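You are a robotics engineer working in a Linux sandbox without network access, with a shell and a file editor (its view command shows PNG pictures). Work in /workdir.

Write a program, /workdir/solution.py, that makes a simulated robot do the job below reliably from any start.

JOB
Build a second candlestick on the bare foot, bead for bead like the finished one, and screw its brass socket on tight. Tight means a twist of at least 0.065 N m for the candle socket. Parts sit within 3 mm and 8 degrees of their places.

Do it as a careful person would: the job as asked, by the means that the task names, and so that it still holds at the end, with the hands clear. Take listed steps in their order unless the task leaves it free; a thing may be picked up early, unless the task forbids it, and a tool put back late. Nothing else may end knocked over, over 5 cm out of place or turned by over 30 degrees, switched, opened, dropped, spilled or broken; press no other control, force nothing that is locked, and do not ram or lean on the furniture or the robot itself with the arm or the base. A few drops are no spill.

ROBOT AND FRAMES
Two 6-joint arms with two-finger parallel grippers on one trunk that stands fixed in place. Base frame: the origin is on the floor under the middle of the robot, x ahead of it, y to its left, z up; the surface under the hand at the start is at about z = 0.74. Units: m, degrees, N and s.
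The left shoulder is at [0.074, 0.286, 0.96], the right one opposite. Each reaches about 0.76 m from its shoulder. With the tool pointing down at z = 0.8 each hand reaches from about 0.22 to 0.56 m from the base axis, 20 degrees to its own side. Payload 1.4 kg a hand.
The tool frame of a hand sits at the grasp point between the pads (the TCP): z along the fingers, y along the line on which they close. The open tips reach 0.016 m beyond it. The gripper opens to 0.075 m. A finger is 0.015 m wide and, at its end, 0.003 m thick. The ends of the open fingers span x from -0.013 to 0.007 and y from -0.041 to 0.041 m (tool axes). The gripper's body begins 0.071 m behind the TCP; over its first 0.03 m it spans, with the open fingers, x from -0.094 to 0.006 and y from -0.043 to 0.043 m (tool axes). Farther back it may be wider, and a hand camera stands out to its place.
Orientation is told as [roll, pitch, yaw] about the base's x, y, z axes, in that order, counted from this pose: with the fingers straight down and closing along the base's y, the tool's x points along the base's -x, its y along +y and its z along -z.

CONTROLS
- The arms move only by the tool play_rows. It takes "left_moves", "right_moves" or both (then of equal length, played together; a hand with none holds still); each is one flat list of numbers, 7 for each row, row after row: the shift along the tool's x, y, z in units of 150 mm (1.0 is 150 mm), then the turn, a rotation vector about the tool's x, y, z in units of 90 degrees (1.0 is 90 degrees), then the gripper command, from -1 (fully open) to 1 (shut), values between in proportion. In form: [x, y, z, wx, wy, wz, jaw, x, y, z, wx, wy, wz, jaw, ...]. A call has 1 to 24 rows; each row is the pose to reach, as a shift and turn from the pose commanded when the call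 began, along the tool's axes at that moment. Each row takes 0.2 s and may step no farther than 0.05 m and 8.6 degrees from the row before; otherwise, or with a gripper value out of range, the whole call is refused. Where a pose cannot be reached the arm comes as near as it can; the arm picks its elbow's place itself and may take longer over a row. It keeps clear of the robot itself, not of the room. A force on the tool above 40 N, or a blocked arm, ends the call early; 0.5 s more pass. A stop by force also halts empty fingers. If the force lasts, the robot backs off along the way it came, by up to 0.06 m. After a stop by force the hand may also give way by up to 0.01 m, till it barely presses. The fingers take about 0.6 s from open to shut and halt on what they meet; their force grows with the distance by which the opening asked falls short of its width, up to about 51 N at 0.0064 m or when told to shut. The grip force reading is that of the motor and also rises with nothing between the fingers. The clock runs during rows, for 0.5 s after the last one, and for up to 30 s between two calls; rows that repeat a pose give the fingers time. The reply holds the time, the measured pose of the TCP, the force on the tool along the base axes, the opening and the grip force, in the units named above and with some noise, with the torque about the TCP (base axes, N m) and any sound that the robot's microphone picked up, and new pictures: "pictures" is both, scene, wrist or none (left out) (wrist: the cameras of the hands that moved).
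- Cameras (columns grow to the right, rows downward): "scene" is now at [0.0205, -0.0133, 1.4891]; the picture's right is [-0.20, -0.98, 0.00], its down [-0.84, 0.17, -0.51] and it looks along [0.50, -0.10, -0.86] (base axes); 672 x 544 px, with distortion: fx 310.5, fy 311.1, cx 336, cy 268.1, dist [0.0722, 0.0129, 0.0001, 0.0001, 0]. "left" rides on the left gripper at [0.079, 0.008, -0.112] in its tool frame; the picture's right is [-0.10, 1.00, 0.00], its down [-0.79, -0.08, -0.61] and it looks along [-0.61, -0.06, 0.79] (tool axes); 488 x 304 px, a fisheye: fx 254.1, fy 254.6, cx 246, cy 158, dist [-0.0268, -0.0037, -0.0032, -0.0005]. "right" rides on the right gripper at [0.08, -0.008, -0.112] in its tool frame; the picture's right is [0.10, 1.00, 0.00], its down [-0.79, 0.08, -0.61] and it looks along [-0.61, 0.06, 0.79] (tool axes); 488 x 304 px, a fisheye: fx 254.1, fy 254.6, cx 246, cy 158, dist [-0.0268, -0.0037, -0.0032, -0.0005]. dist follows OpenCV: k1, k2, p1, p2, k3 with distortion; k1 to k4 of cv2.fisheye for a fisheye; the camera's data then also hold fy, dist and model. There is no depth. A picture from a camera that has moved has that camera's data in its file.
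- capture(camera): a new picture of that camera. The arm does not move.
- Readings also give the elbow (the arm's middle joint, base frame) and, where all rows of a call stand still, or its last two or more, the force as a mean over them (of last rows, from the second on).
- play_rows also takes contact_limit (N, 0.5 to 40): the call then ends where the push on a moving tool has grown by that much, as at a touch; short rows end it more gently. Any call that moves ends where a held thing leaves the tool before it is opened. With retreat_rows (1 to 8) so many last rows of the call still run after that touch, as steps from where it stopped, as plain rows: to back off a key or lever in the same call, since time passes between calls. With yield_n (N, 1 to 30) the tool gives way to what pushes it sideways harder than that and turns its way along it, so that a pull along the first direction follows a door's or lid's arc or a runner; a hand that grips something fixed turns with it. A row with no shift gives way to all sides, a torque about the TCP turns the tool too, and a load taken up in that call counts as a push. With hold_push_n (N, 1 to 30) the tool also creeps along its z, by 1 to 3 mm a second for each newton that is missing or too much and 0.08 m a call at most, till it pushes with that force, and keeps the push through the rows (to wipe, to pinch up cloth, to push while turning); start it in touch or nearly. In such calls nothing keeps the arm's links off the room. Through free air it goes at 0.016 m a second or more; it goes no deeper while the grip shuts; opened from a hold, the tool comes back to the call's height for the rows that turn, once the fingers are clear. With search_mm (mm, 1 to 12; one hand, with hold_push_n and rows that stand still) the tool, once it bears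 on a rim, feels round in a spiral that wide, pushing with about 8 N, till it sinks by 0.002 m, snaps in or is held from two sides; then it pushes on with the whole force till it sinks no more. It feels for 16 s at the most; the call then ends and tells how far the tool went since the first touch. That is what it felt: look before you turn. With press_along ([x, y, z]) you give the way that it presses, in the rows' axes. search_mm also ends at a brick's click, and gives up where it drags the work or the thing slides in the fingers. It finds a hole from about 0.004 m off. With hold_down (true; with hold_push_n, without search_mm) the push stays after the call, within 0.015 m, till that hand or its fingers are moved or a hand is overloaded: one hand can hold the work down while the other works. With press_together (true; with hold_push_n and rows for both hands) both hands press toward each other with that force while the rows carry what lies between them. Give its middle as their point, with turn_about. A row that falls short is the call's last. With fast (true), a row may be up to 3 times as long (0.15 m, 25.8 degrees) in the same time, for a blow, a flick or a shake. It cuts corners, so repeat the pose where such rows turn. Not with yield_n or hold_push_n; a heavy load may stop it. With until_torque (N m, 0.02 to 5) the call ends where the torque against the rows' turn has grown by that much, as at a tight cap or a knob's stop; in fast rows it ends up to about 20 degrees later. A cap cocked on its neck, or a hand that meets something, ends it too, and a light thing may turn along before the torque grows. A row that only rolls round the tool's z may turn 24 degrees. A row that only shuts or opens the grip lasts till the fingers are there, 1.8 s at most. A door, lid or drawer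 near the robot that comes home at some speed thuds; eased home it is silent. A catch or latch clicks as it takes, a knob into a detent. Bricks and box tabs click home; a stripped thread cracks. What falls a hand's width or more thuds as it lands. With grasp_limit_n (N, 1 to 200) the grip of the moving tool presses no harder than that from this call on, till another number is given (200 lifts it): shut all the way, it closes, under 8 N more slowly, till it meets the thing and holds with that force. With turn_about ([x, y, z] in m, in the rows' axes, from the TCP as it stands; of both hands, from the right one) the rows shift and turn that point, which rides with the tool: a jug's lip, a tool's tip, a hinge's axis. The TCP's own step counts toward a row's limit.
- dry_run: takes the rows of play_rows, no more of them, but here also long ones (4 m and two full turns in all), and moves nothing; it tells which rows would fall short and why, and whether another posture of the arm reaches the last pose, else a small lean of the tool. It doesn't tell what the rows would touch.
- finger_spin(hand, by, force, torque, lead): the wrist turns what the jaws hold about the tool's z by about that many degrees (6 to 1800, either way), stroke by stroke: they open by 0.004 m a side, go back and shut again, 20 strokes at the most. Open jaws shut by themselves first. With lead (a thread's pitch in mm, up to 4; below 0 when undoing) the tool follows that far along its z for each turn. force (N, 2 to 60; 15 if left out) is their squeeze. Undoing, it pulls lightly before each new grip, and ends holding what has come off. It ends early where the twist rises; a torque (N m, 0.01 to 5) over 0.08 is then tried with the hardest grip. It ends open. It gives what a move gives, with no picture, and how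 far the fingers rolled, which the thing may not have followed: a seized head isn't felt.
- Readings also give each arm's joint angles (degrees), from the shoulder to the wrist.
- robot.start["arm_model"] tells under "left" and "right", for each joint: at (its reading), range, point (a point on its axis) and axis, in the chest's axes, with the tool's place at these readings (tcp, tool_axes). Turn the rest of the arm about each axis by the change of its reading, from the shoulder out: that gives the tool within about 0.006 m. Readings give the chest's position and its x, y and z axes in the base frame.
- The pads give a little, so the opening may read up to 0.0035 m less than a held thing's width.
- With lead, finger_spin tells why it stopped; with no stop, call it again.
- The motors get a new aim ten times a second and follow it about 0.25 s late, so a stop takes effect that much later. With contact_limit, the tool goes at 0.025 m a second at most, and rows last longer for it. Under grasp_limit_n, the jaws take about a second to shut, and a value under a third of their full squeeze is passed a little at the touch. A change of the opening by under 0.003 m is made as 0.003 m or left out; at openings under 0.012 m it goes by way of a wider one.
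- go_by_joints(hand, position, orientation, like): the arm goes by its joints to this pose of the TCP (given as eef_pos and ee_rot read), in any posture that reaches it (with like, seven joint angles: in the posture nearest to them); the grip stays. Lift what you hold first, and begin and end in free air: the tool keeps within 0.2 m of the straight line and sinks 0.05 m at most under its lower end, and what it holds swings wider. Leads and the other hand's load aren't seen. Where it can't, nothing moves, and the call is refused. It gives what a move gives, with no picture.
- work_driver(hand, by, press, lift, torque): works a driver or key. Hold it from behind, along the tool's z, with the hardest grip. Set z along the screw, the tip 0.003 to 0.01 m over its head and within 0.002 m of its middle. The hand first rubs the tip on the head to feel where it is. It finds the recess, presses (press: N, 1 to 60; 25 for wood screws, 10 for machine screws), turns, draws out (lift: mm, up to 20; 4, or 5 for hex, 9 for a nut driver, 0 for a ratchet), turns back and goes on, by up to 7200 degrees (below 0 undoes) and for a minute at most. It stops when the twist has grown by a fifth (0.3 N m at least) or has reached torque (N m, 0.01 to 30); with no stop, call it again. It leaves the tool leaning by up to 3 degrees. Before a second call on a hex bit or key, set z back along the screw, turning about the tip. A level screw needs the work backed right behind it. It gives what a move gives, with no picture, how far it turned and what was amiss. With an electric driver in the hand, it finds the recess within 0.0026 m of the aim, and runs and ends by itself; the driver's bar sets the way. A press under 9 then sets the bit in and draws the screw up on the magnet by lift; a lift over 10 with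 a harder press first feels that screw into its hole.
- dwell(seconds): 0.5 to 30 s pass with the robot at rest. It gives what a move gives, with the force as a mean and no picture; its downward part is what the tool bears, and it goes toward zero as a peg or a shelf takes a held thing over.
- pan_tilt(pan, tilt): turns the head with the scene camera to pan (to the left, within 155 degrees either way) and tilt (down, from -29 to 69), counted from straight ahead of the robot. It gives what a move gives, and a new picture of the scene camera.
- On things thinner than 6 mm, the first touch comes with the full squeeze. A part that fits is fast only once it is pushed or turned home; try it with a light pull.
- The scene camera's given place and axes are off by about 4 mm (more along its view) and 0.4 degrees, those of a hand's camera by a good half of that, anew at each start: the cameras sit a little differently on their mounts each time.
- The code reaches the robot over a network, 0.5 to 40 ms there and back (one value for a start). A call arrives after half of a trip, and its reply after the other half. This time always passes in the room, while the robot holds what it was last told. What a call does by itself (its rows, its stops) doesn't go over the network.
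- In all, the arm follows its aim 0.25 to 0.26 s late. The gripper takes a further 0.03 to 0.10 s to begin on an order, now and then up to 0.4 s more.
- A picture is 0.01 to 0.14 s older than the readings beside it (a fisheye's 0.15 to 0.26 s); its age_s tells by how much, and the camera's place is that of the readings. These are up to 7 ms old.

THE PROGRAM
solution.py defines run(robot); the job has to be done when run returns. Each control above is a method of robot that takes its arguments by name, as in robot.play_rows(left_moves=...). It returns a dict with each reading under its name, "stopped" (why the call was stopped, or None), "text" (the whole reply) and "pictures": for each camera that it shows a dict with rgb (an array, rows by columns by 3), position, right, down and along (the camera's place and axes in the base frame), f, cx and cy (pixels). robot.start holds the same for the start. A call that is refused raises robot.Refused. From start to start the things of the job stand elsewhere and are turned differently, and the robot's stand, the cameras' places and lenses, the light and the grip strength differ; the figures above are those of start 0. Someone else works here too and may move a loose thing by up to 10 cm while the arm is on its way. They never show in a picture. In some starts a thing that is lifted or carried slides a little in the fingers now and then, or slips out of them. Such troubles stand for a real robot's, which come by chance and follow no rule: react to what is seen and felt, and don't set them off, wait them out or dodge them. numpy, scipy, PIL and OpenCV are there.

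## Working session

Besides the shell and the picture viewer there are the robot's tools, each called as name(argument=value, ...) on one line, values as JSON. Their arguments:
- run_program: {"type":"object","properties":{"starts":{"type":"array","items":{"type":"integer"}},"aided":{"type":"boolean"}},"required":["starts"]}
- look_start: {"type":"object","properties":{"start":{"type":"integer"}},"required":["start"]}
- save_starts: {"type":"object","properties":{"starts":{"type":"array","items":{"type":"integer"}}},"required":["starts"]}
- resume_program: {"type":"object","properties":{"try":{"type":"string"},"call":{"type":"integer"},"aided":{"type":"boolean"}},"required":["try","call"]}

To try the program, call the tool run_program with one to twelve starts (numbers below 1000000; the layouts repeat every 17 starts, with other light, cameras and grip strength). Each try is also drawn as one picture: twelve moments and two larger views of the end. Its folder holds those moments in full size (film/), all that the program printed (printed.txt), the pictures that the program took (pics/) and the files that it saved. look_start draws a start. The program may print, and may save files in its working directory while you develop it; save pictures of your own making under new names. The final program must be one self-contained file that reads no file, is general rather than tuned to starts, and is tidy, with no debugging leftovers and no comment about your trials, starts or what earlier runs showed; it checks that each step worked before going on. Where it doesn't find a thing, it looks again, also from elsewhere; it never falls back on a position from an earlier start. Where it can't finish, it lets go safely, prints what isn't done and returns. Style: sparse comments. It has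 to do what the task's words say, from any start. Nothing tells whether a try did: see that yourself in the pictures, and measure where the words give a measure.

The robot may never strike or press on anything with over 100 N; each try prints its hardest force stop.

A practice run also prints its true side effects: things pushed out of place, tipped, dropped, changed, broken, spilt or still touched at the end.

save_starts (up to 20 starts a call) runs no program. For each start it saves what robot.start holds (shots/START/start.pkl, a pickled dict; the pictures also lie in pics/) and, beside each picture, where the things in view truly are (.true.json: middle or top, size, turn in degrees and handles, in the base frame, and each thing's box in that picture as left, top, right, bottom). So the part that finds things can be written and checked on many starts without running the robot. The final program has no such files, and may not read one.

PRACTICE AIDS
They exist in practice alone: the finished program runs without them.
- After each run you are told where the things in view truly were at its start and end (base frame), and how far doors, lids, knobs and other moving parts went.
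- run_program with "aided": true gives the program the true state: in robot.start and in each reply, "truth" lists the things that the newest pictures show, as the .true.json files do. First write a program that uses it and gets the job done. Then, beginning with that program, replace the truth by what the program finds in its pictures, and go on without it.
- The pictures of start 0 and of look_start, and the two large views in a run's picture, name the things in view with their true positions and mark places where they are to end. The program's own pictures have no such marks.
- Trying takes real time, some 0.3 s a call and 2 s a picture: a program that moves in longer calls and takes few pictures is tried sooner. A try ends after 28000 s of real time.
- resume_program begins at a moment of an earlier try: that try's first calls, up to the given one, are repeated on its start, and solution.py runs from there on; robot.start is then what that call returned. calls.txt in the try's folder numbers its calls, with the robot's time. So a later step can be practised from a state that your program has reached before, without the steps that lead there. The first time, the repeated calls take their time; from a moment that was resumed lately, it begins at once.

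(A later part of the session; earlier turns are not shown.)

```bash
cd /workdir && wc -l src/*.py tools/*.py && cat mk.sh
```

```text
  155 src/arm.py
   72 src/arm0.py
  149 src/base.py
   71 src/bench.py
  103 src/calib.py
   51 src/camera.py
   75 src/fit.py
  121 src/job.py
   68 src/pose.py
   35 src/rec.py
  146 src/shapes.py
  120 src/space.py
  154 src/spot.py
   28 tools/cal.py
   19 tools/close.py
   10 tools/dev.py
   17 tools/kin0.py
   19 tools/kin1.py
   29 tools/lg.py
   38 tools/mock.py
   22 tools/mont.py
   57 tools/moves.py
   14 tools/names.py
   12 tools/pics.py
   41 tools/pnp.py
   12 tools/truth.py
   15 tools/vis.py
 1653 total
#!/bin/sh
cd /workdir/src; cat base.py camera.py shapes.py fit.py spot.py pose.py space.py arm.py calib.py bench.py $(ls model.py grasp.py 2>/dev/null) job.py rec.py ../scratch/$1.py > ../solution.py; cd ..; python3 -c "import runpy;runpy.run_path('solution.py')"; python3 tools/names.py
```

```bash
cd /workdir && cat src/base.py src/camera.py src/shapes.py
```

```text
import math

import cv2
import numpy as np
from scipy.optimize import least_squares
from scipy.sparse.csgraph import dijkstra
from scipy.spatial.transform import Rotation

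UP = np.array([0.0, 0.0, 1.0])
FINGERS_DOWN = np.diag([-1.0, 1.0, -1.0])
JAW_SPAN = 0.075
FINGER_END = 0.016
TABLE, BOARD = 0.74, 0.75


class Trouble(Exception):
    """A step did not work out."""


def norm(v):
    return np.linalg.norm(v, axis=-1)


def unit(v):
    v = np.asarray(v, float)
    return v / np.maximum(norm(v), 1e-12)[..., None]


def rot(vec):
    return Rotation.from_rotvec(vec).as_matrix()


def rotvec(R):
    return Rotation.from_matrix(R).as_rotvec()


def angle(a, b):
    return math.degrees(math.acos(np.clip(unit(a) @ unit(b), -1, 1)))


def across(v, axis):
    return v - (v @ axis) * axis


def frame_of(axis):
    """Two unit vectors square to the axis and to each other."""
    u = unit(np.cross(axis, np.eye(3)[np.argmin(np.abs(axis))]))
    return u, np.cross(axis, u)


def turn_between(a, b):
    axis = np.cross(unit(a), unit(b))
    return rot(unit(axis) * math.atan2(norm(axis), unit(a) @ unit(b)))


def turns(axis, angles):
    c, s = np.cos(angles), np.sin(angles)
    i, j = (axis + 1) % 3, (axis + 2) % 3
    R = np.zeros(np.shape(angles) + (3, 3))
    R[..., axis, axis], R[..., i, i], R[..., j, j], R[..., j, i], R[..., i, j] = 1, c, c, s, -s
    return R


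def tool_axes(yaw, lean=0.0, roll=0.0):
    """Axes of a tool that points down, leans its fingers forward by lean and is then turned by yaw."""
    return turns(2, np.radians(yaw)) @ turns(1, -np.radians(lean)) @ turns(0, np.radians(roll)) @ FINGERS_DOWN


class Kinematics:
    """Closed-form kinematics of one arm's six moving joints, sized from the robot's own model.

    errors holds the offsets of the joint readings (degrees) and the shift (mm) and tilt (degrees) of the arm's root.
    """

    def __init__(self, start, side):
        model = start['arm_model'][side]
        at, points, axes, self.limits = (np.delete(np.array(model[key], float), 2, 0)
                                         for key in ('at', 'point', 'axis', 'range'))
        R, t, pts, dirs = np.eye(3), np.zeros(3), [], []
        for point, axis, change in zip(points, axes, np.radians([0, 0, 90, 90, 90, 0] - at)):
            pts.append(R @ point + t)
            dirs.append(R @ axis)
            step = rot(unit(axis) * change)
            t = R @ (point - step @ point) + t
            R = R @ step
        tcp, fore = R @ model['tcp'] + t, pts[3] - pts[2]
        self.sign = np.sign([dirs[0][2], dirs[4][0], dirs[5][2]])
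        self.root = np.array(start['chest position']) + [pts[0][0], pts[0][1], pts[1][2]]
        self.offset, self.upper = pts[1][0] - pts[0][0], pts[2][2] - pts[1][2]
        self.fore, self.bend = math.hypot(fore[0], fore[2]), math.atan2(fore[2], fore[0])
        self.wrist = pts[3][2] - pts[4][2]
        self.hand = np.array([pts[5][0] - tcp[0], 0.0, pts[4][2] - tcp[2]])
        self.set_errors(np.zeros(12))

    def set_errors(self, errors):
        self.offsets, self.base, self.tilt = errors[:6], self.root + errors[6:9] / 1000, rot(np.radians(errors[9:12]))

    def chain(self, q):
        """TCP, tool axes, and the elbow, the two wrist joints and the last link's forward axis."""
        q = np.moveaxis(np.radians(q + self.offsets), -1, 0)
        turret, pitch = self.tilt @ turns(2, q[0] * self.sign[0]), q[1] + q[2] + q[3] - math.pi
        out, up, slope = turret[..., 0], turret[..., 2], self.bend + math.pi / 2 - q[1] - q[2]
        link = turret @ turns(1, pitch)
        elbow = self.base + out * (self.offset + self.upper * np.sin(q[1]))[..., None] \
            + up * (self.upper * np.cos(q[1]))[..., None]
        upper = elbow + self.fore * (out * np.cos(slope)[..., None] + up * np.sin(slope)[..., None])
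        lower = upper - self.wrist * link[..., 2]
        R = link @ turns(0, (q[4] - math.pi / 2) * self.sign[1]) @ turns(2, q[5] * self.sign[2]) @ FINGERS_DOWN
        return lower + R @ self.hand, R, (elbow, upper, lower, link[..., 0])

    def pose(self, q):
        return self.chain(q)[:2]

    def solve(self, p, R):
        """Joint angles for a pose, and the margin to the nearest limit in degrees (negative if out of reach)."""
        lower, R = (p - R @ self.hand - self.base) @ self.tilt, self.tilt.T @ R
        az = math.atan2(lower[1], lower[0])
        out, side = np.array([math.cos(az), math.sin(az), 0]), np.array([-math.sin(az), math.cos(az), 0])
        z = R[:, 2]
        swing, pitch = math.asin(np.clip(z @ side, -1, 1)), math.atan2(-(z @ out), -z[2])
        x0 = math.sin(pitch) * UP - math.cos(pitch) * out
        roll = math.atan2(-np.linalg.det([x0, R[:, 0], z]), x0 @ R[:, 0])
        upper = lower + self.wrist * (math.sin(pitch) * out + math.cos(pitch) * UP)
        r, h = upper @ out - self.offset, upper[2]
        span = math.hypot(r, h)
        inner = math.acos(np.clip((self.upper ** 2 + self.fore ** 2 - span ** 2) / (2 * self.upper * self.fore), -1, 1))
        lift = math.atan2(r, h) - math.asin(min(1, self.fore * math.sin(inner) / span))
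        fold = math.pi + self.bend - inner
        q = np.degrees([az * self.sign[0], lift, fold, pitch + math.pi - lift - fold,
                        math.pi / 2 + swing * self.sign[1], roll * self.sign[2]]) - self.offsets
        gaps = np.minimum(q - self.limits[:, 0], self.limits[:, 1] - q)
        return q, min(gaps.min(), (180 - math.degrees(inner)) / 2 - 6)

    def bearing(self, p):
        return math.degrees(math.atan2(p[1] - self.base[1], p[0] - self.base[0]))

    def distance(self, p):
        return norm((p - self.base)[..., :2])

    def jacobian(self, q):
        """Change of TCP (m) and of tool orientation (rad, base axes) per degree of each joint."""
        p, R = self.pose(q + np.vstack([np.zeros(6), 0.01 * np.eye(6)]))
        return np.hstack([p[1:] - p[0], rotvec(R[1:] @ R[0].T)]).T / 0.01

    def weight(self, q):
        """The torque that holds each joint against gravity, as the degrees of aim that its motor needs for it."""
        _, R, (elbow, upper, lower, _) = self.chain(q[..., None, :] + np.vstack([np.zeros(6), 0.01 * np.eye(6)]))
        moment = 1.25 * elbow[..., 2] - 1.13 * upper[..., 2] + 2.93 * lower[..., 2] + R[..., 2, :] @ [-0.0046, 0, 0.0675]
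        return 9.81 * (moment[..., 1:] - moment[..., :1]) / math.radians(0.01) / np.radians([80, 80, 80, 10, 10, 10])


class View:
    """One picture with its lens and its place (axes: right, down, along) in some frame."""

    def __init__(self, picture, gains=1.0):
        self.rgb = np.asarray(picture['rgb'])
        self.focal = np.array([picture['f'], picture.get('fy', picture['f'])], float)
        self.centre = np.array([picture['cx'], picture['cy']], float)
        self.dist = np.array(picture['dist'], float)
        self.fisheye = picture['model'] == 'fisheye'
        self.p = np.array(picture['position'], float)
        axes = np.array([picture['right'], picture['down'], picture['along']], float).T
        self.R = Rotation.from_matrix(axes).as_matrix()
        self.covered = []
        self.balance(gains)

    def balance(self, gains):
        self.light = (self.rgb * gains / 255).astype(np.float32)

    def shows(self, pixels, margin):
        height, width = self.rgb.shape[:2]
        inside = ((pixels > margin) & (pixels < np.array([width, height]) - 1 - margin)).all(-1)
        return inside & (norm(pixels - self.centre) < (262 if self.fisheye else 500) - margin)

    def _bent(self, t):
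        k, t2 = self.dist, t * t
        if self.fisheye:
            return t * (1 + t2 * (k[0] + t2 * (k[1] + t2 * (k[2] + t2 * k[3]))))
        return t * (1 + t2 * (k[0] + t2 * (k[1] + t2 * k[4])))

    def lens(self, c):
        """Pixels of points given in the camera's own axes."""
        r = np.maximum(np.hypot(c[..., 0], c[..., 1]), 1e-12)
        t = np.minimum(np.arctan2(r, c[..., 2]), 1.4) if self.fisheye else r / np.maximum(c[..., 2], 1e-3)
        return c[..., :2] * (self._bent(t) / r)[..., None] * self.focal + self.centre

    def project(self, points):
        return self.lens((np.asarray(points, float) - self.p) @ self.R)

    def rays(self, pixels):
        d = (np.asarray(pixels, float) - self.centre) / self.focal
        r = np.maximum(np.hypot(d[..., 0], d[..., 1]), 1e-12)
        table = np.linspace(0, 1.4 if self.fisheye else 1.8, 600)
        t = np.interp(r, self._bent(table), table)
        t = t if self.fisheye else np.arctan(t)
        return np.concatenate([d * (np.sin(t) / r)[..., None], np.cos(t)[..., None]], -1) @ self.R.T

    def on_level(self, pixels, z):
        d = self.rays(pixels)
        return self.p + d * ((z - self.p[2]) / np.minimum(d[..., 2], -1e-3))[..., None]


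CIRCLE = np.array([(math.cos(t), math.sin(t)) for t in np.radians(np.arange(0, 360, 5))])


def mirrored(half):
    return [(r, -h) for r, h in half[::-1]] + half


def ball_profile(radius, half_height):
    return mirrored([(math.sqrt(radius ** 2 - h ** 2), h) for h in np.linspace(0.5, half_height, 9)])


class Shape:
    """A turned part: convex pieces as (radius, height) in mm about its middle, and dark openings in its ends."""

    def __init__(self, colour, pieces, openings=()):
        self.colour = colour
        self.pieces = [np.array(piece, float) / 1000 for piece in pieces]
        self.openings = [(r / 1000, h / 1000) for r, h in openings]
        self.profile = np.vstack(self.pieces)
        self.radius, self.half = self.profile[:, 0].max(), self.profile[:, 1].max()
        self.size = float(norm(self.profile).max())
        sole = self.profile[self.profile[:, 1] < self.profile[:, 1].min() + 1e-4, 0].max()
        self.topple = math.degrees(math.atan2(sole, self.half))

    def below(self, axis):
        """How far the lowest point lies under the middle."""
        return float((self.profile[:, 0] * math.hypot(*axis[:2]) - self.profile[:, 1] * axis[2]).max())


def bead(colour, profile, sunk=1.0):
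    return Shape(colour, [profile], [(3.4, profile[-1][1] - sunk), (3.4, sunk - profile[-1][1])])


SHAPES = {
    'blue': bead('blue', ball_profile(16.5, 14)),
    'purple': bead('purple', ball_profile(16.5, 14)),
    'orange': bead('orange', ball_profile(13, 11)),
    'red': bead('red', mirrored([(15, 1.5), (8.2, 12)])),
    'green': bead('green', mirrored([(11 - 3.5 * (h / 14) ** 2, h) for h in np.linspace(1, 14, 6)])),
    'black': bead('black', mirrored([(11 - 3.5 * (h / 14) ** 2, h) for h in np.linspace(1, 14, 6)])),
    'white': bead('white', mirrored([(16, 4.8), (14.8, 6)])),
    'spacer': bead('brass', mirrored([(13, 4.2), (11.7, 5.5)])),
    'socket': Shape('brass', [[(9, -19), (9, -10)], [(21, -10), (21, -8.8), (14, -7.8)], [(14, -8), (14, 17)],
                              [(14, 16.5), (15.5, 19)]], [(11, 19)]),
    'foot': Shape('brass', [[(47.5, -84), (48, -83), (48, -80), (46, -78.5), (30, -73), (11, -65.5)],
                            [(10.5, -66), (10.5, -62)], [(2.5, -62), (2.5, 83), (1.7, 84)]]),
    'stack': Shape('brass', [[(17, -62), (17, 74)], [(21, 84), (21, 113)]]),
}

# hue, hue tolerance, least saturation, and a mix of red, green and blue in which the colour stands out
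COLOURS = {
    'red': (-1, 11, 0.45, (1, -0.8, -0.3)),
    'orange': (19, 8, 0.5, (1, -0.4, -0.7)),
    'brass': (41, 14, 0.47, (0.6, 0.4, -1.1)),
    'green': (130, 45, 0.24, (-0.7, 1, -0.35)),
    'blue': (227, 16, 0.44, (-0.2, -0.9, 1)),
    'purple': (275, 28, 0.3, (0.45, -1, 0.55)),
    'white': (None, None, None, (0.8, 0.2, -0.3)),
    'black': (None, None, None, (-0.3, -0.3, -0.3)),
}


class Body:
    """A shape at a place; give and sway are how far (m, rad) a fit is expected to move it."""

    def __init__(self, kind, p, axis=UP, give=0.01, sway=0.5):
        self.kind, self.shape = kind, SHAPES[kind]
        self.p, self.axis = np.array(p, float), unit(axis)
        self.give, self.sway, self.score = give, sway, 0.0
        self.examined = False

    def moved(self, p, R):
        """The same body seen from a frame in which its present frame lies at p, R."""
        return Body(self.kind, p + R @ self.p, R @ self.axis, self.give, self.sway)

    def tilt(self):
        tilt = angle(self.axis, UP)
        return tilt if self.kind in ('socket', 'foot') else min(tilt, 180 - tilt)

    def lowest(self):
        return self.p[2] - self.shape.below(self.axis)

    def at(self, height):
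        return self.p + height * self.axis

    def ring(self, radius, height):
        return self.at(height) + radius * CIRCLE @ np.array(frame_of(self.axis))

    def pieces(self):
        ring = CIRCLE @ np.array(frame_of(self.axis))
        return [(self.p + piece[:, 1, None, None] * self.axis + piece[:, 0, None, None] * ring).reshape(-1, 3)
                for piece in self.shape.pieces]

    def outline(self, view):
        """Points on the visible edges, their outward normals in the picture, and which of them rim an opening."""
        sight = unit(self.p - view.p)
        flat = np.array(frame_of(sight)).T
        pixel = 1 / view.focal[0]

        def plane(points):
            d = points - view.p
            return d @ flat / np.maximum(d @ sight, 0.01)[:, None]

        def trace(points, least):
            points = points[cv2.convexHull(plane(points).astype(np.float32), returnPoints=False)[:, 0]]
            points = np.vstack([points, points[:1]])
            run = np.concatenate([[0], np.cumsum(norm(np.diff(plane(points), axis=0)))])
            stops = np.linspace(0, run[-1], int(np.clip(run[-1] / pixel / 2, least, 150)), endpoint=False)
            on, ahead, behind = (np.stack([np.interp((stops + shift) % run[-1], run, c) for c in points.T], 1)
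                                 for shift in (0, 0.4 * pixel, -0.4 * pixel))
            normals = unit(view.project(ahead) - view.project(behind)) @ [[0, 1], [-1, 0]]
            out = on + unit(np.cross(ahead - behind, on - view.p)) * 1e-4
            out = np.where((((plane(out) - plane(on)) * (plane(on) - plane(points).mean(0))).sum(1) > 0)[:, None],
                           out, 2 * on - out)
            normals *= np.sign(((view.project(out) - view.project(on)) * normals).sum(1))[:, None]
            return on, normals, plane(points)

        traced = [trace(piece, 16) for piece in self.pieces()]
        points, normals, rims = [], [], []
        for i, (on, normal, _) in enumerate(traced):
            keep = np.ones(len(on), bool)
            for j, (_, _, hull) in enumerate(traced):
                if i != j:
                    keep &= depth_inside(hull, plane(on)) < -pixel
            points.append(on[keep]), normals.append(normal[keep]), rims.append(np.zeros(keep.sum(), bool))
        for radius, height in self.shape.openings:
            if unit(view.p - self.at(height)) @ self.axis * np.sign(height) > 0.3:
                on, normal, _ = trace(self.ring(radius, height), 16)
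                points.append(on), normals.append(normal), rims.append(np.ones(len(on), bool))
        return np.vstack(points), np.vstack(normals), np.concatenate(rims)


def depth_inside(polygon, points):
    """How far each point lies inside a closed convex polygon; negative outside."""
    sides = np.diff(polygon, axis=0)
    long = norm(sides) > 1e-9
    normals = unit(sides[long]) @ [[0, 1], [-1, 0]]
    normals *= np.sign(((polygon.mean(0) - polygon[:-1][long]) * normals).sum(1))[:, None]
    return (points @ normals.T - (polygon[:-1][long] * normals).sum(1)).min(1)


def hull_of(pixels):
    hull = cv2.convexHull(np.asarray(pixels, np.float32))[:, 0].astype(float)
    return np.vstack([hull, hull[:1]])
```

```bash
cd /workdir && cat src/fit.py src/spot.py src/pose.py
```

```text
EDGE_BIAS = 0.45


def find_edges(view, pixels, normals, mix, reach):
    """How far out along each normal the colour mix falls off most steeply, and how steeply."""
    steps = np.arange(-reach - 2.5, reach + 2.6, 0.5)
    grid = pixels[:, None] + steps[:, None] * normals[:, None]
    colours = 0
    for side in (-0.8, 0.0, 0.8):
        at = (grid + side * normals[:, None, ::-1] * [1, -1]).astype(np.float32)
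        colours = colours + cv2.remap(view.light, at[..., 0], at[..., 1], cv2.INTER_CUBIC, borderMode=cv2.BORDER_REPLICATE) / 3
    level = (colours * mix[:, None]).sum(-1)
    taps = np.arange(-2, 2.1, 0.5)
    fall = np.lib.stride_tricks.sliding_window_view(level, 9, 1) @ (-taps * np.exp(-taps ** 2 / 1.1) / 3.3)
    steps, rows = steps[4:-4], np.arange(len(pixels))
    peak = 1 + np.argmax((fall * np.exp(-0.5 * (steps / (1.2 * reach)) ** 2))[:, 1:-1], 1)
    a, b, c = (fall[rows, peak + k] for k in (-1, 0, 1))
    shift = np.clip(0.25 * (c - a) / np.maximum(2 * b - a - c, 1e-9), -0.5, 0.5)
    return steps[peak] + shift, np.maximum(b, 0) * (b > 0.97 * np.maximum(a, c))


def sightings(body, view, reach, others=()):
    """Outline points of a body with their picture normals, the misses to the edges found, and their strengths."""
    points, normals, rims = body.outline(view)
    pixels = view.project(points)
    keep = view.shows(pixels, 3)
    for hull in view.covered:
        keep &= depth_inside(hull, pixels) < -1.5
    for other in others:
        sight = other.p - view.p
        if sight @ view.R[:, 2] > 0.04:
            behind = norm(points - view.p) > norm(sight) - other.shape.half * abs(unit(sight) @ other.axis)
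            keep &= ~behind | (depth_inside(hull_of(view.project(np.vstack(other.pieces()))), pixels) < -1.5)
    points, normals, rims, pixels = points[keep], normals[keep], rims[keep], pixels[keep]
    if not len(points):
        return points, normals, np.zeros(0), np.zeros(0), rims
    mix = np.array(COLOURS[body.shape.colour][3])
    misses, strengths = find_edges(view, pixels, normals, np.where(rims[:, None], -0.5 * mix - 0.15, mix), reach)
    return points, normals, misses + np.where(rims, 0, EDGE_BIAS), strengths, rims


def fit(body, views, reaches=(5, 3, 2, 1.5), ties=(), others=()):
    """Moves a body till its outline lies on the edges in the views.

    Each tie (direction, value, give) says how far along that direction its middle is known to lie.
    """
    start, upright = body.p.copy(), body.axis.copy()
    for reach in reaches:
        tilts, rows, wanted, trust = np.array(frame_of(body.axis)), [], [], []
        for view in views:
            points, normals, misses, strengths, rims = sightings(body, view, reach, others)
            if len(points) < 5:
                continue
            moves = [np.broadcast_to(e, points.shape) for e in np.eye(3)] + [np.cross(t, points - body.p) for t in tilts]
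            pixels = view.project(points)
            slopes = [((view.project(points + 1e-5 * m) - pixels) * normals).sum(1) / 1e-5 for m in moves]
            rows.append(np.stack(slopes + [~rims, rims], 1))
            wanted.append(misses)
            trust.append(np.minimum(strengths / (0.5 * np.percentile(strengths, 70) + 0.004), 1) ** 2)
        if not rows:
            body.score = 0.0
            return body
        rows, wanted, trust = np.vstack(rows), np.concatenate(wanted), np.concatenate(trust)
        stiff = 1 / np.array([body.give] * 3 + [body.sway] * 2 + [0.15, 0.4])
        prior = np.vstack([np.diag(stiff)] + [np.append(way, np.zeros(4)) / give for way, _, give in ties])
        pull = np.concatenate([stiff * np.concatenate([start - body.p, tilts @ np.cross(body.axis, upright), [0, 0]]),
                               [(value - way @ body.p) / give for way, value, give in ties]])
        step = np.zeros(7)
        for scale in np.array([1.0, 0.6, 0.4, 0.3]) * reach:
            weight = trust / (1 + ((wanted - rows @ step) / scale) ** 2) ** 2 / 0.8 ** 2
            step = np.linalg.solve(rows.T * weight @ rows + prior.T @ prior, rows.T @ (weight * wanted) + prior.T @ pull)
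        body.p, body.axis = body.p + step[:3], rot(step[3:5] @ tilts) @ body.axis
        body.score = float(np.mean(trust * np.exp(-0.5 * ((wanted - rows @ step) / 0.6) ** 2)))
    return body


def white_balance(views):
    """Gains that make the work top a neutral grey."""
    grid = np.stack(np.meshgrid(np.arange(0.25, 0.8, 0.01), np.arange(-0.35, 0.4, 0.01), [TABLE]), -1).reshape(-1, 3)
    colours = []
    for view in views:
        pixels = view.project(grid)
        seen = view.shows(pixels, 30)
        for hull in view.covered:
            seen &= depth_inside(hull, pixels) < -10
        colours.append(view.rgb[pixels[seen, 1].astype(int), pixels[seen, 0].astype(int)] / 255 + 1e-3)
    colours = np.vstack(colours)
    blueness = np.log(colours[:, 2] / colours[:, 0])
    return 0.4 / np.median(colours[blueness < np.percentile(blueness, 20) + 0.1], 0)


def colour_masks(view):
    if not hasattr(view, 'masks'):
        light = cv2.GaussianBlur(view.light, (0, 0), 0.6)
        hue, sat, value = np.moveaxis(cv2.cvtColor(light, cv2.COLOR_RGB2HSV), -1, 0)
        free = np.ones(hue.shape, np.uint8)
        for hull in view.covered:
            cv2.fillConvexPoly(free, np.round(hull).astype(np.int32), 0)
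        view.free = (cv2.erode(free, np.ones((5, 5))) > 0) & view.shows(np.indices(hue.shape[::-1]).T, 1)
        red = np.where(view.free, light[..., 0], np.median(light[view.free, 0]))
        ground = cv2.medianBlur(np.uint8(np.clip(red * 200, 1, 255)), 121 if view.fisheye else 41) / 200
        view.masks = {name: (np.abs((hue - centre + 180) % 360 - 180) < spread) & (sat > least) & (value > 0.07)
                      for name, (centre, spread, least, _) in COLOURS.items() if centre is not None}
        view.masks['white'] = (light[..., 0] > 1.27 * ground) & (sat < 0.22)
        view.masks['black'] = (value < 0.56 * ground) & (sat < 0.45) & view.free
        view.masks['board'] = (np.abs(hue - 215) < 16) & (sat > 0.15) & (sat < 0.42) & (value > 0.25)
        view.masks['table'] = (sat < 0.2) & (value > 0.26)
    return view.masks


class Patch:
    """A solid patch of colour: the rays to its hull, the ray to its middle and its radius as an angle."""

    def __init__(self, view, hull, whole):
        self.view, self.rays, self.whole = view, view.rays(hull), whole
        sight = unit(self.rays.mean(0))
        flat = np.array(frame_of(sight))
        outline = np.float32(1000 * self.rays @ flat.T / (self.rays @ sight)[:, None])
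        moments, (_, sides, _) = cv2.moments(outline), cv2.minAreaRect(outline)
        self.sight = unit(sight + np.array([moments['m10'], moments['m01']]) / moments['m00'] / 1000 @ flat)
        self.spread = math.sqrt(moments['m00'] / math.pi) / 1000 + 0.5 / view.focal[0]
        self.squat = min(sides) > 0.3 * max(sides)

    def at(self, level):
        """Its place and radius if it lies at that height."""
        far = (level - self.view.p[2]) / min(self.sight[2], -0.01)
        return self.view.p + far * self.sight, self.spread * far


def patches(view, mask):
    size = 5 if view.fisheye else 3
    kernel = cv2.getStructuringElement(cv2.MORPH_ELLIPSE, (size, size))
    filled = np.zeros(mask.shape, np.uint8)
    closed = cv2.morphologyEx(mask.astype(np.uint8), cv2.MORPH_CLOSE, kernel)
    cv2.drawContours(filled, cv2.findContours(closed, cv2.RETR_EXTERNAL, cv2.CHAIN_APPROX_SIMPLE)[0], -1, 1, -1)
    inner = cv2.erode(view.free.astype(np.uint8), np.ones((5, 5)))
    found = []
    for contour in cv2.findContours(cv2.morphologyEx(filled, cv2.MORPH_OPEN, kernel), cv2.RETR_EXTERNAL, cv2.CHAIN_APPROX_NONE)[0]:
        hull = cv2.convexHull(contour)
        if len(hull) >= 4 and cv2.contourArea(hull) >= 6:
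            solid = cv2.contourArea(contour) / cv2.contourArea(hull)
            whole = inner[contour[:, 0, 1], contour[:, 0, 0]].all() and solid > 0.88
            found += [Patch(view, hull[:, 0], whole)] if solid > 0.6 else []
    return [patch for patch in found if patch.squat and patch.sight[2] < -0.1]


def paint(view, bodies, grow):
    """The pixels that the bodies cover, grown by so many metres."""
    mask = np.zeros(view.rgb.shape[:2], np.uint8)
    for body in bodies:
        far = max((body.p - view.p) @ view.R[:, 2], 0)
        for piece in body.pieces() if far > 0.02 else []:
            hull = np.round(hull_of(view.project(piece))).astype(np.int32)
            cv2.fillConvexPoly(mask, hull, 1)
            cv2.polylines(mask, [hull], True, 1, 1 + int(2 * grow * view.focal[0] / norm(body.p - view.p)))
    return mask > 0


def loose_things(view, known, grow, desk):
    """Beads and sockets that show outside the known bodies, as (kind, place, direction, whether all in view)."""
    masks, taken, found = colour_masks(view), paint(view, known, grow), []
    for colour in COLOURS:
        for patch in patches(view, masks[colour] & ~taken):
            kind = colour if colour != 'brass' else 'socket' if patch.at(BOARD)[1] > 0.0157 else 'spacer'
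            shape = SHAPES[kind]
            p, radius = patch.at(desk.level(patch.at(BOARD + shape.half)[0]) + shape.half)
            if 0.55 < radius / shape.radius < 1.4 and desk.holds(p):
                found.append((kind, p, patch.sight @ view.R, patch.whole and radius > 0.75 * shape.radius))
                taken |= paint(view, [Body(kind, p)], 0.002)
    return found


class Desk:
    """The board and the work top round it, from a picture of the scene camera."""

    def __init__(self, view):
        masks, kernel = colour_masks(view), np.ones((3, 3))

        def patch(mask, level, within):
            count, labels = cv2.connectedComponents(cv2.morphologyEx(mask.astype(np.uint8), cv2.MORPH_OPEN, kernel), connectivity=4)
            pixels = np.argwhere(labels > 0)[:, ::-1]
            points = view.on_level(pixels, level)[:, :2]
            near = within(points)
            if near.sum() < 500:
                raise Trouble('the board is not in sight')
            names = labels[pixels[near, 1], pixels[near, 0]]
            return np.float32(points[near][names == np.bincount(names).argmax()])

        board = patch(masks['board'], BOARD, lambda p: (np.abs(p - [0.48, 0]) < [0.33, 0.55]).all(1))
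        centre, sides, turn = cv2.minAreaRect(board)
        self.centre, self.halves = np.array(centre), np.array(sides) / 2 + 0.005
        self.axes = turns(2, math.radians(turn))[:2, :2]
        self.top = hull_of(patch(masks['table'], TABLE, lambda p: (np.abs(self.past_board(p) - 0.15) < 0.145) & (p[:, 0] > 0.18)))

    def past_board(self, p):
        """How far outside the board's edge a place is; negative on the board."""
        out = np.abs((np.asarray(p)[..., :2] - self.centre) @ self.axes) - self.halves
        return np.where((out > 0).all(-1), norm(out), out.max(-1))

    def level(self, p):
        return np.where(self.past_board(p) < 0, BOARD, TABLE)

    def holds(self, p):
        return self.past_board(p) < 0.2 and depth_inside(self.top, p[None, :2])[0] > -0.005


def stands(view, desk):
    """Places of the round brass feet, the one with the most colours above it first."""
    masks = colour_masks(view)
    rows, columns = np.indices(view.free.shape)
    brass, found = masks['brass'].astype(np.float32), []
    grid = np.stack(np.meshgrid(np.arange(0.16, 0.8, 0.003), np.arange(-0.55, 0.55, 0.003), [TABLE + 0.012], indexing='ij'), -1)[:, :, 0]
    at = np.float32(view.project(grid))
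    ring = np.hypot(*(np.indices((41, 41)) - 20)) * 0.003
    inner, outer = (ring < 0.045) & (ring > 0.02), (ring > 0.051) & (ring < 0.06)
    score = cv2.filter2D(cv2.remap(brass, at[..., 0], at[..., 1], cv2.INTER_LINEAR), -1, inner / inner.sum() - outer / outer.sum())
    score[desk.past_board(grid) > 0.2] = 0
    while len(found) < 2 and score.max() > 0.4:
        p = grid[np.unravel_index(score.argmax(), score.shape)]
        score[norm(grid - p) < 0.085] = 0
        found.append(p)
    gay = np.any([masks[name] for name in ('red', 'green', 'blue', 'white', 'purple')], 0).astype(np.float32)

    def colours(p):
        at = np.float32(view.project(p + np.outer(np.linspace(0.02, 0.14, 30), UP)))
        return -cv2.remap(gay, at[:, 0], at[:, 1], cv2.INTER_LINEAR).mean()

    return sorted(found, key=colours)


def spread_axes(count):
    z = 1 - 2 * (np.arange(count) + 0.5) / count
    turn = np.arange(count) * math.pi * (3 - math.sqrt(5))
    return np.column_stack([np.sqrt(1 - z * z) * np.cos(turn), np.sqrt(1 - z * z) * np.sin(turn), z])


def opening_marks(body, view, axes):
    """For each of the axes, how well the openings that it would show are borne out by dark spots."""
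    level = cv2.GaussianBlur(view.light @ np.float32(np.array(COLOURS[body.shape.colour][3]) + 0.3), (0, 0), 1.0)
    side = unit(np.cross(axes, [0.6, 0.8, 0.01]))
    ring = CIRCLE[::9] @ np.stack([side, np.cross(axes, side)], 1)
    marks = 0
    for radius, height in body.shape.openings:
        centres = body.p + height * axes
        at = np.float32(view.project(np.concatenate([centres[:, None], centres[:, None] + (radius + 0.003) * ring], 1)))
        shades = cv2.remap(level, at[..., 0], at[..., 1], cv2.INTER_LINEAR)
        round_it = np.sort(shades[:, 1:], 1)[:, 1]
        facing = (unit(view.p - centres) * axes).sum(1) * np.sign(height)
        dark = np.clip((round_it - shades[:, 0]) / np.maximum(np.median(shades[:, 1:], 1), 0.02), -0.2, 0.7)
        marks = marks + np.clip((facing - 0.25) / 0.25, 0, 1) * (dark - 0.2)
    return marks


def likely_axes(body, found):
    """Axes of the body that suit the outlines of its patches and their dark spots, the best first."""
    axes = spread_axes(1600)[:1600 if body.kind == 'socket' else 800]
    shifts = np.column_stack([CIRCLE[::2], np.ones(len(CIRCLE[::2]))])
    costs = 0
    for patch in found:
        ways = CIRCLE[::2] @ np.array(frame_of(patch.sight))
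        seen = (patch.rays @ ways.T / (patch.rays @ patch.sight)[:, None]).max(0) * norm(body.p - patch.view.p)
        along, profile = axes @ ways.T, body.shape.profile[:, :, None, None]
        misses = seen - (profile[:, 0] * np.sqrt(1 - along ** 2) + profile[:, 1] * along).max(0)
        misses -= misses @ shifts @ np.linalg.pinv(shifts)
        costs = costs + np.log(1 + (misses ** 2).mean(1) / 0.0004 ** 2) - 2.5 * opening_marks(body, patch.view, axes)
    chosen = []
    for _ in range(3):
        chosen.append(axes[costs.argmin()])
        costs[(axes @ chosen[-1] if body.kind == 'socket' else np.abs(axes @ chosen[-1])) > 0.92] = np.inf
    return chosen


def patch_of(body, view, others):
    """The patch of the body's colour that lies nearest to where it should show."""
    alike = [other for other in others if other.shape.colour == body.shape.colour or other.kind == 'stack']
    found = [(patch, *patch.at(body.p[2])) for patch in patches(view, colour_masks(view)[body.shape.colour] & ~paint(view, alike, 0.002))]
    found = [(norm(p - body.p), patch) for patch, p, radius in found if 0.55 < radius / body.shape.radius < 1.45]
    miss, patch = min(found, key=lambda pair: pair[0], default=(1, None))
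    return patch if miss < 0.025 else None


def find_pose(body, views, others):
    """The place and axis of a loose part in close views, as a new body; None if it is not there any more."""
    found = [patch_of(body, view, others) for view in views]
    if found[-1] is None:
        return None
    found = [patch for patch in found if patch]
    rows = [np.eye(3) - np.outer(patch.sight, patch.sight) for patch in found]
    wanted = [row @ patch.view.p for row, patch in zip(rows, found)]
    p = np.linalg.lstsq(np.vstack(rows + [0.1 * UP]), np.concatenate(wanted + [[0.1 * body.p[2]]]), rcond=None)[0]
    views, trials = [patch.view for patch in found], []
    for axis in [UP] + likely_axes(Body(body.kind, p), found):
        trial = fit(Body(body.kind, p, axis, 0.004, 0.25), views, (6, 4, 2.5, 1.5) if body.kind == 'socket' else (4, 2.5, 1.5), others=others)
        trial.merit = trial.score + 0.2 * np.mean([opening_marks(trial, view, trial.axis[None]) for view in views])
        trials.append(trial)
    return max(trials, key=lambda trial: trial.merit)
```

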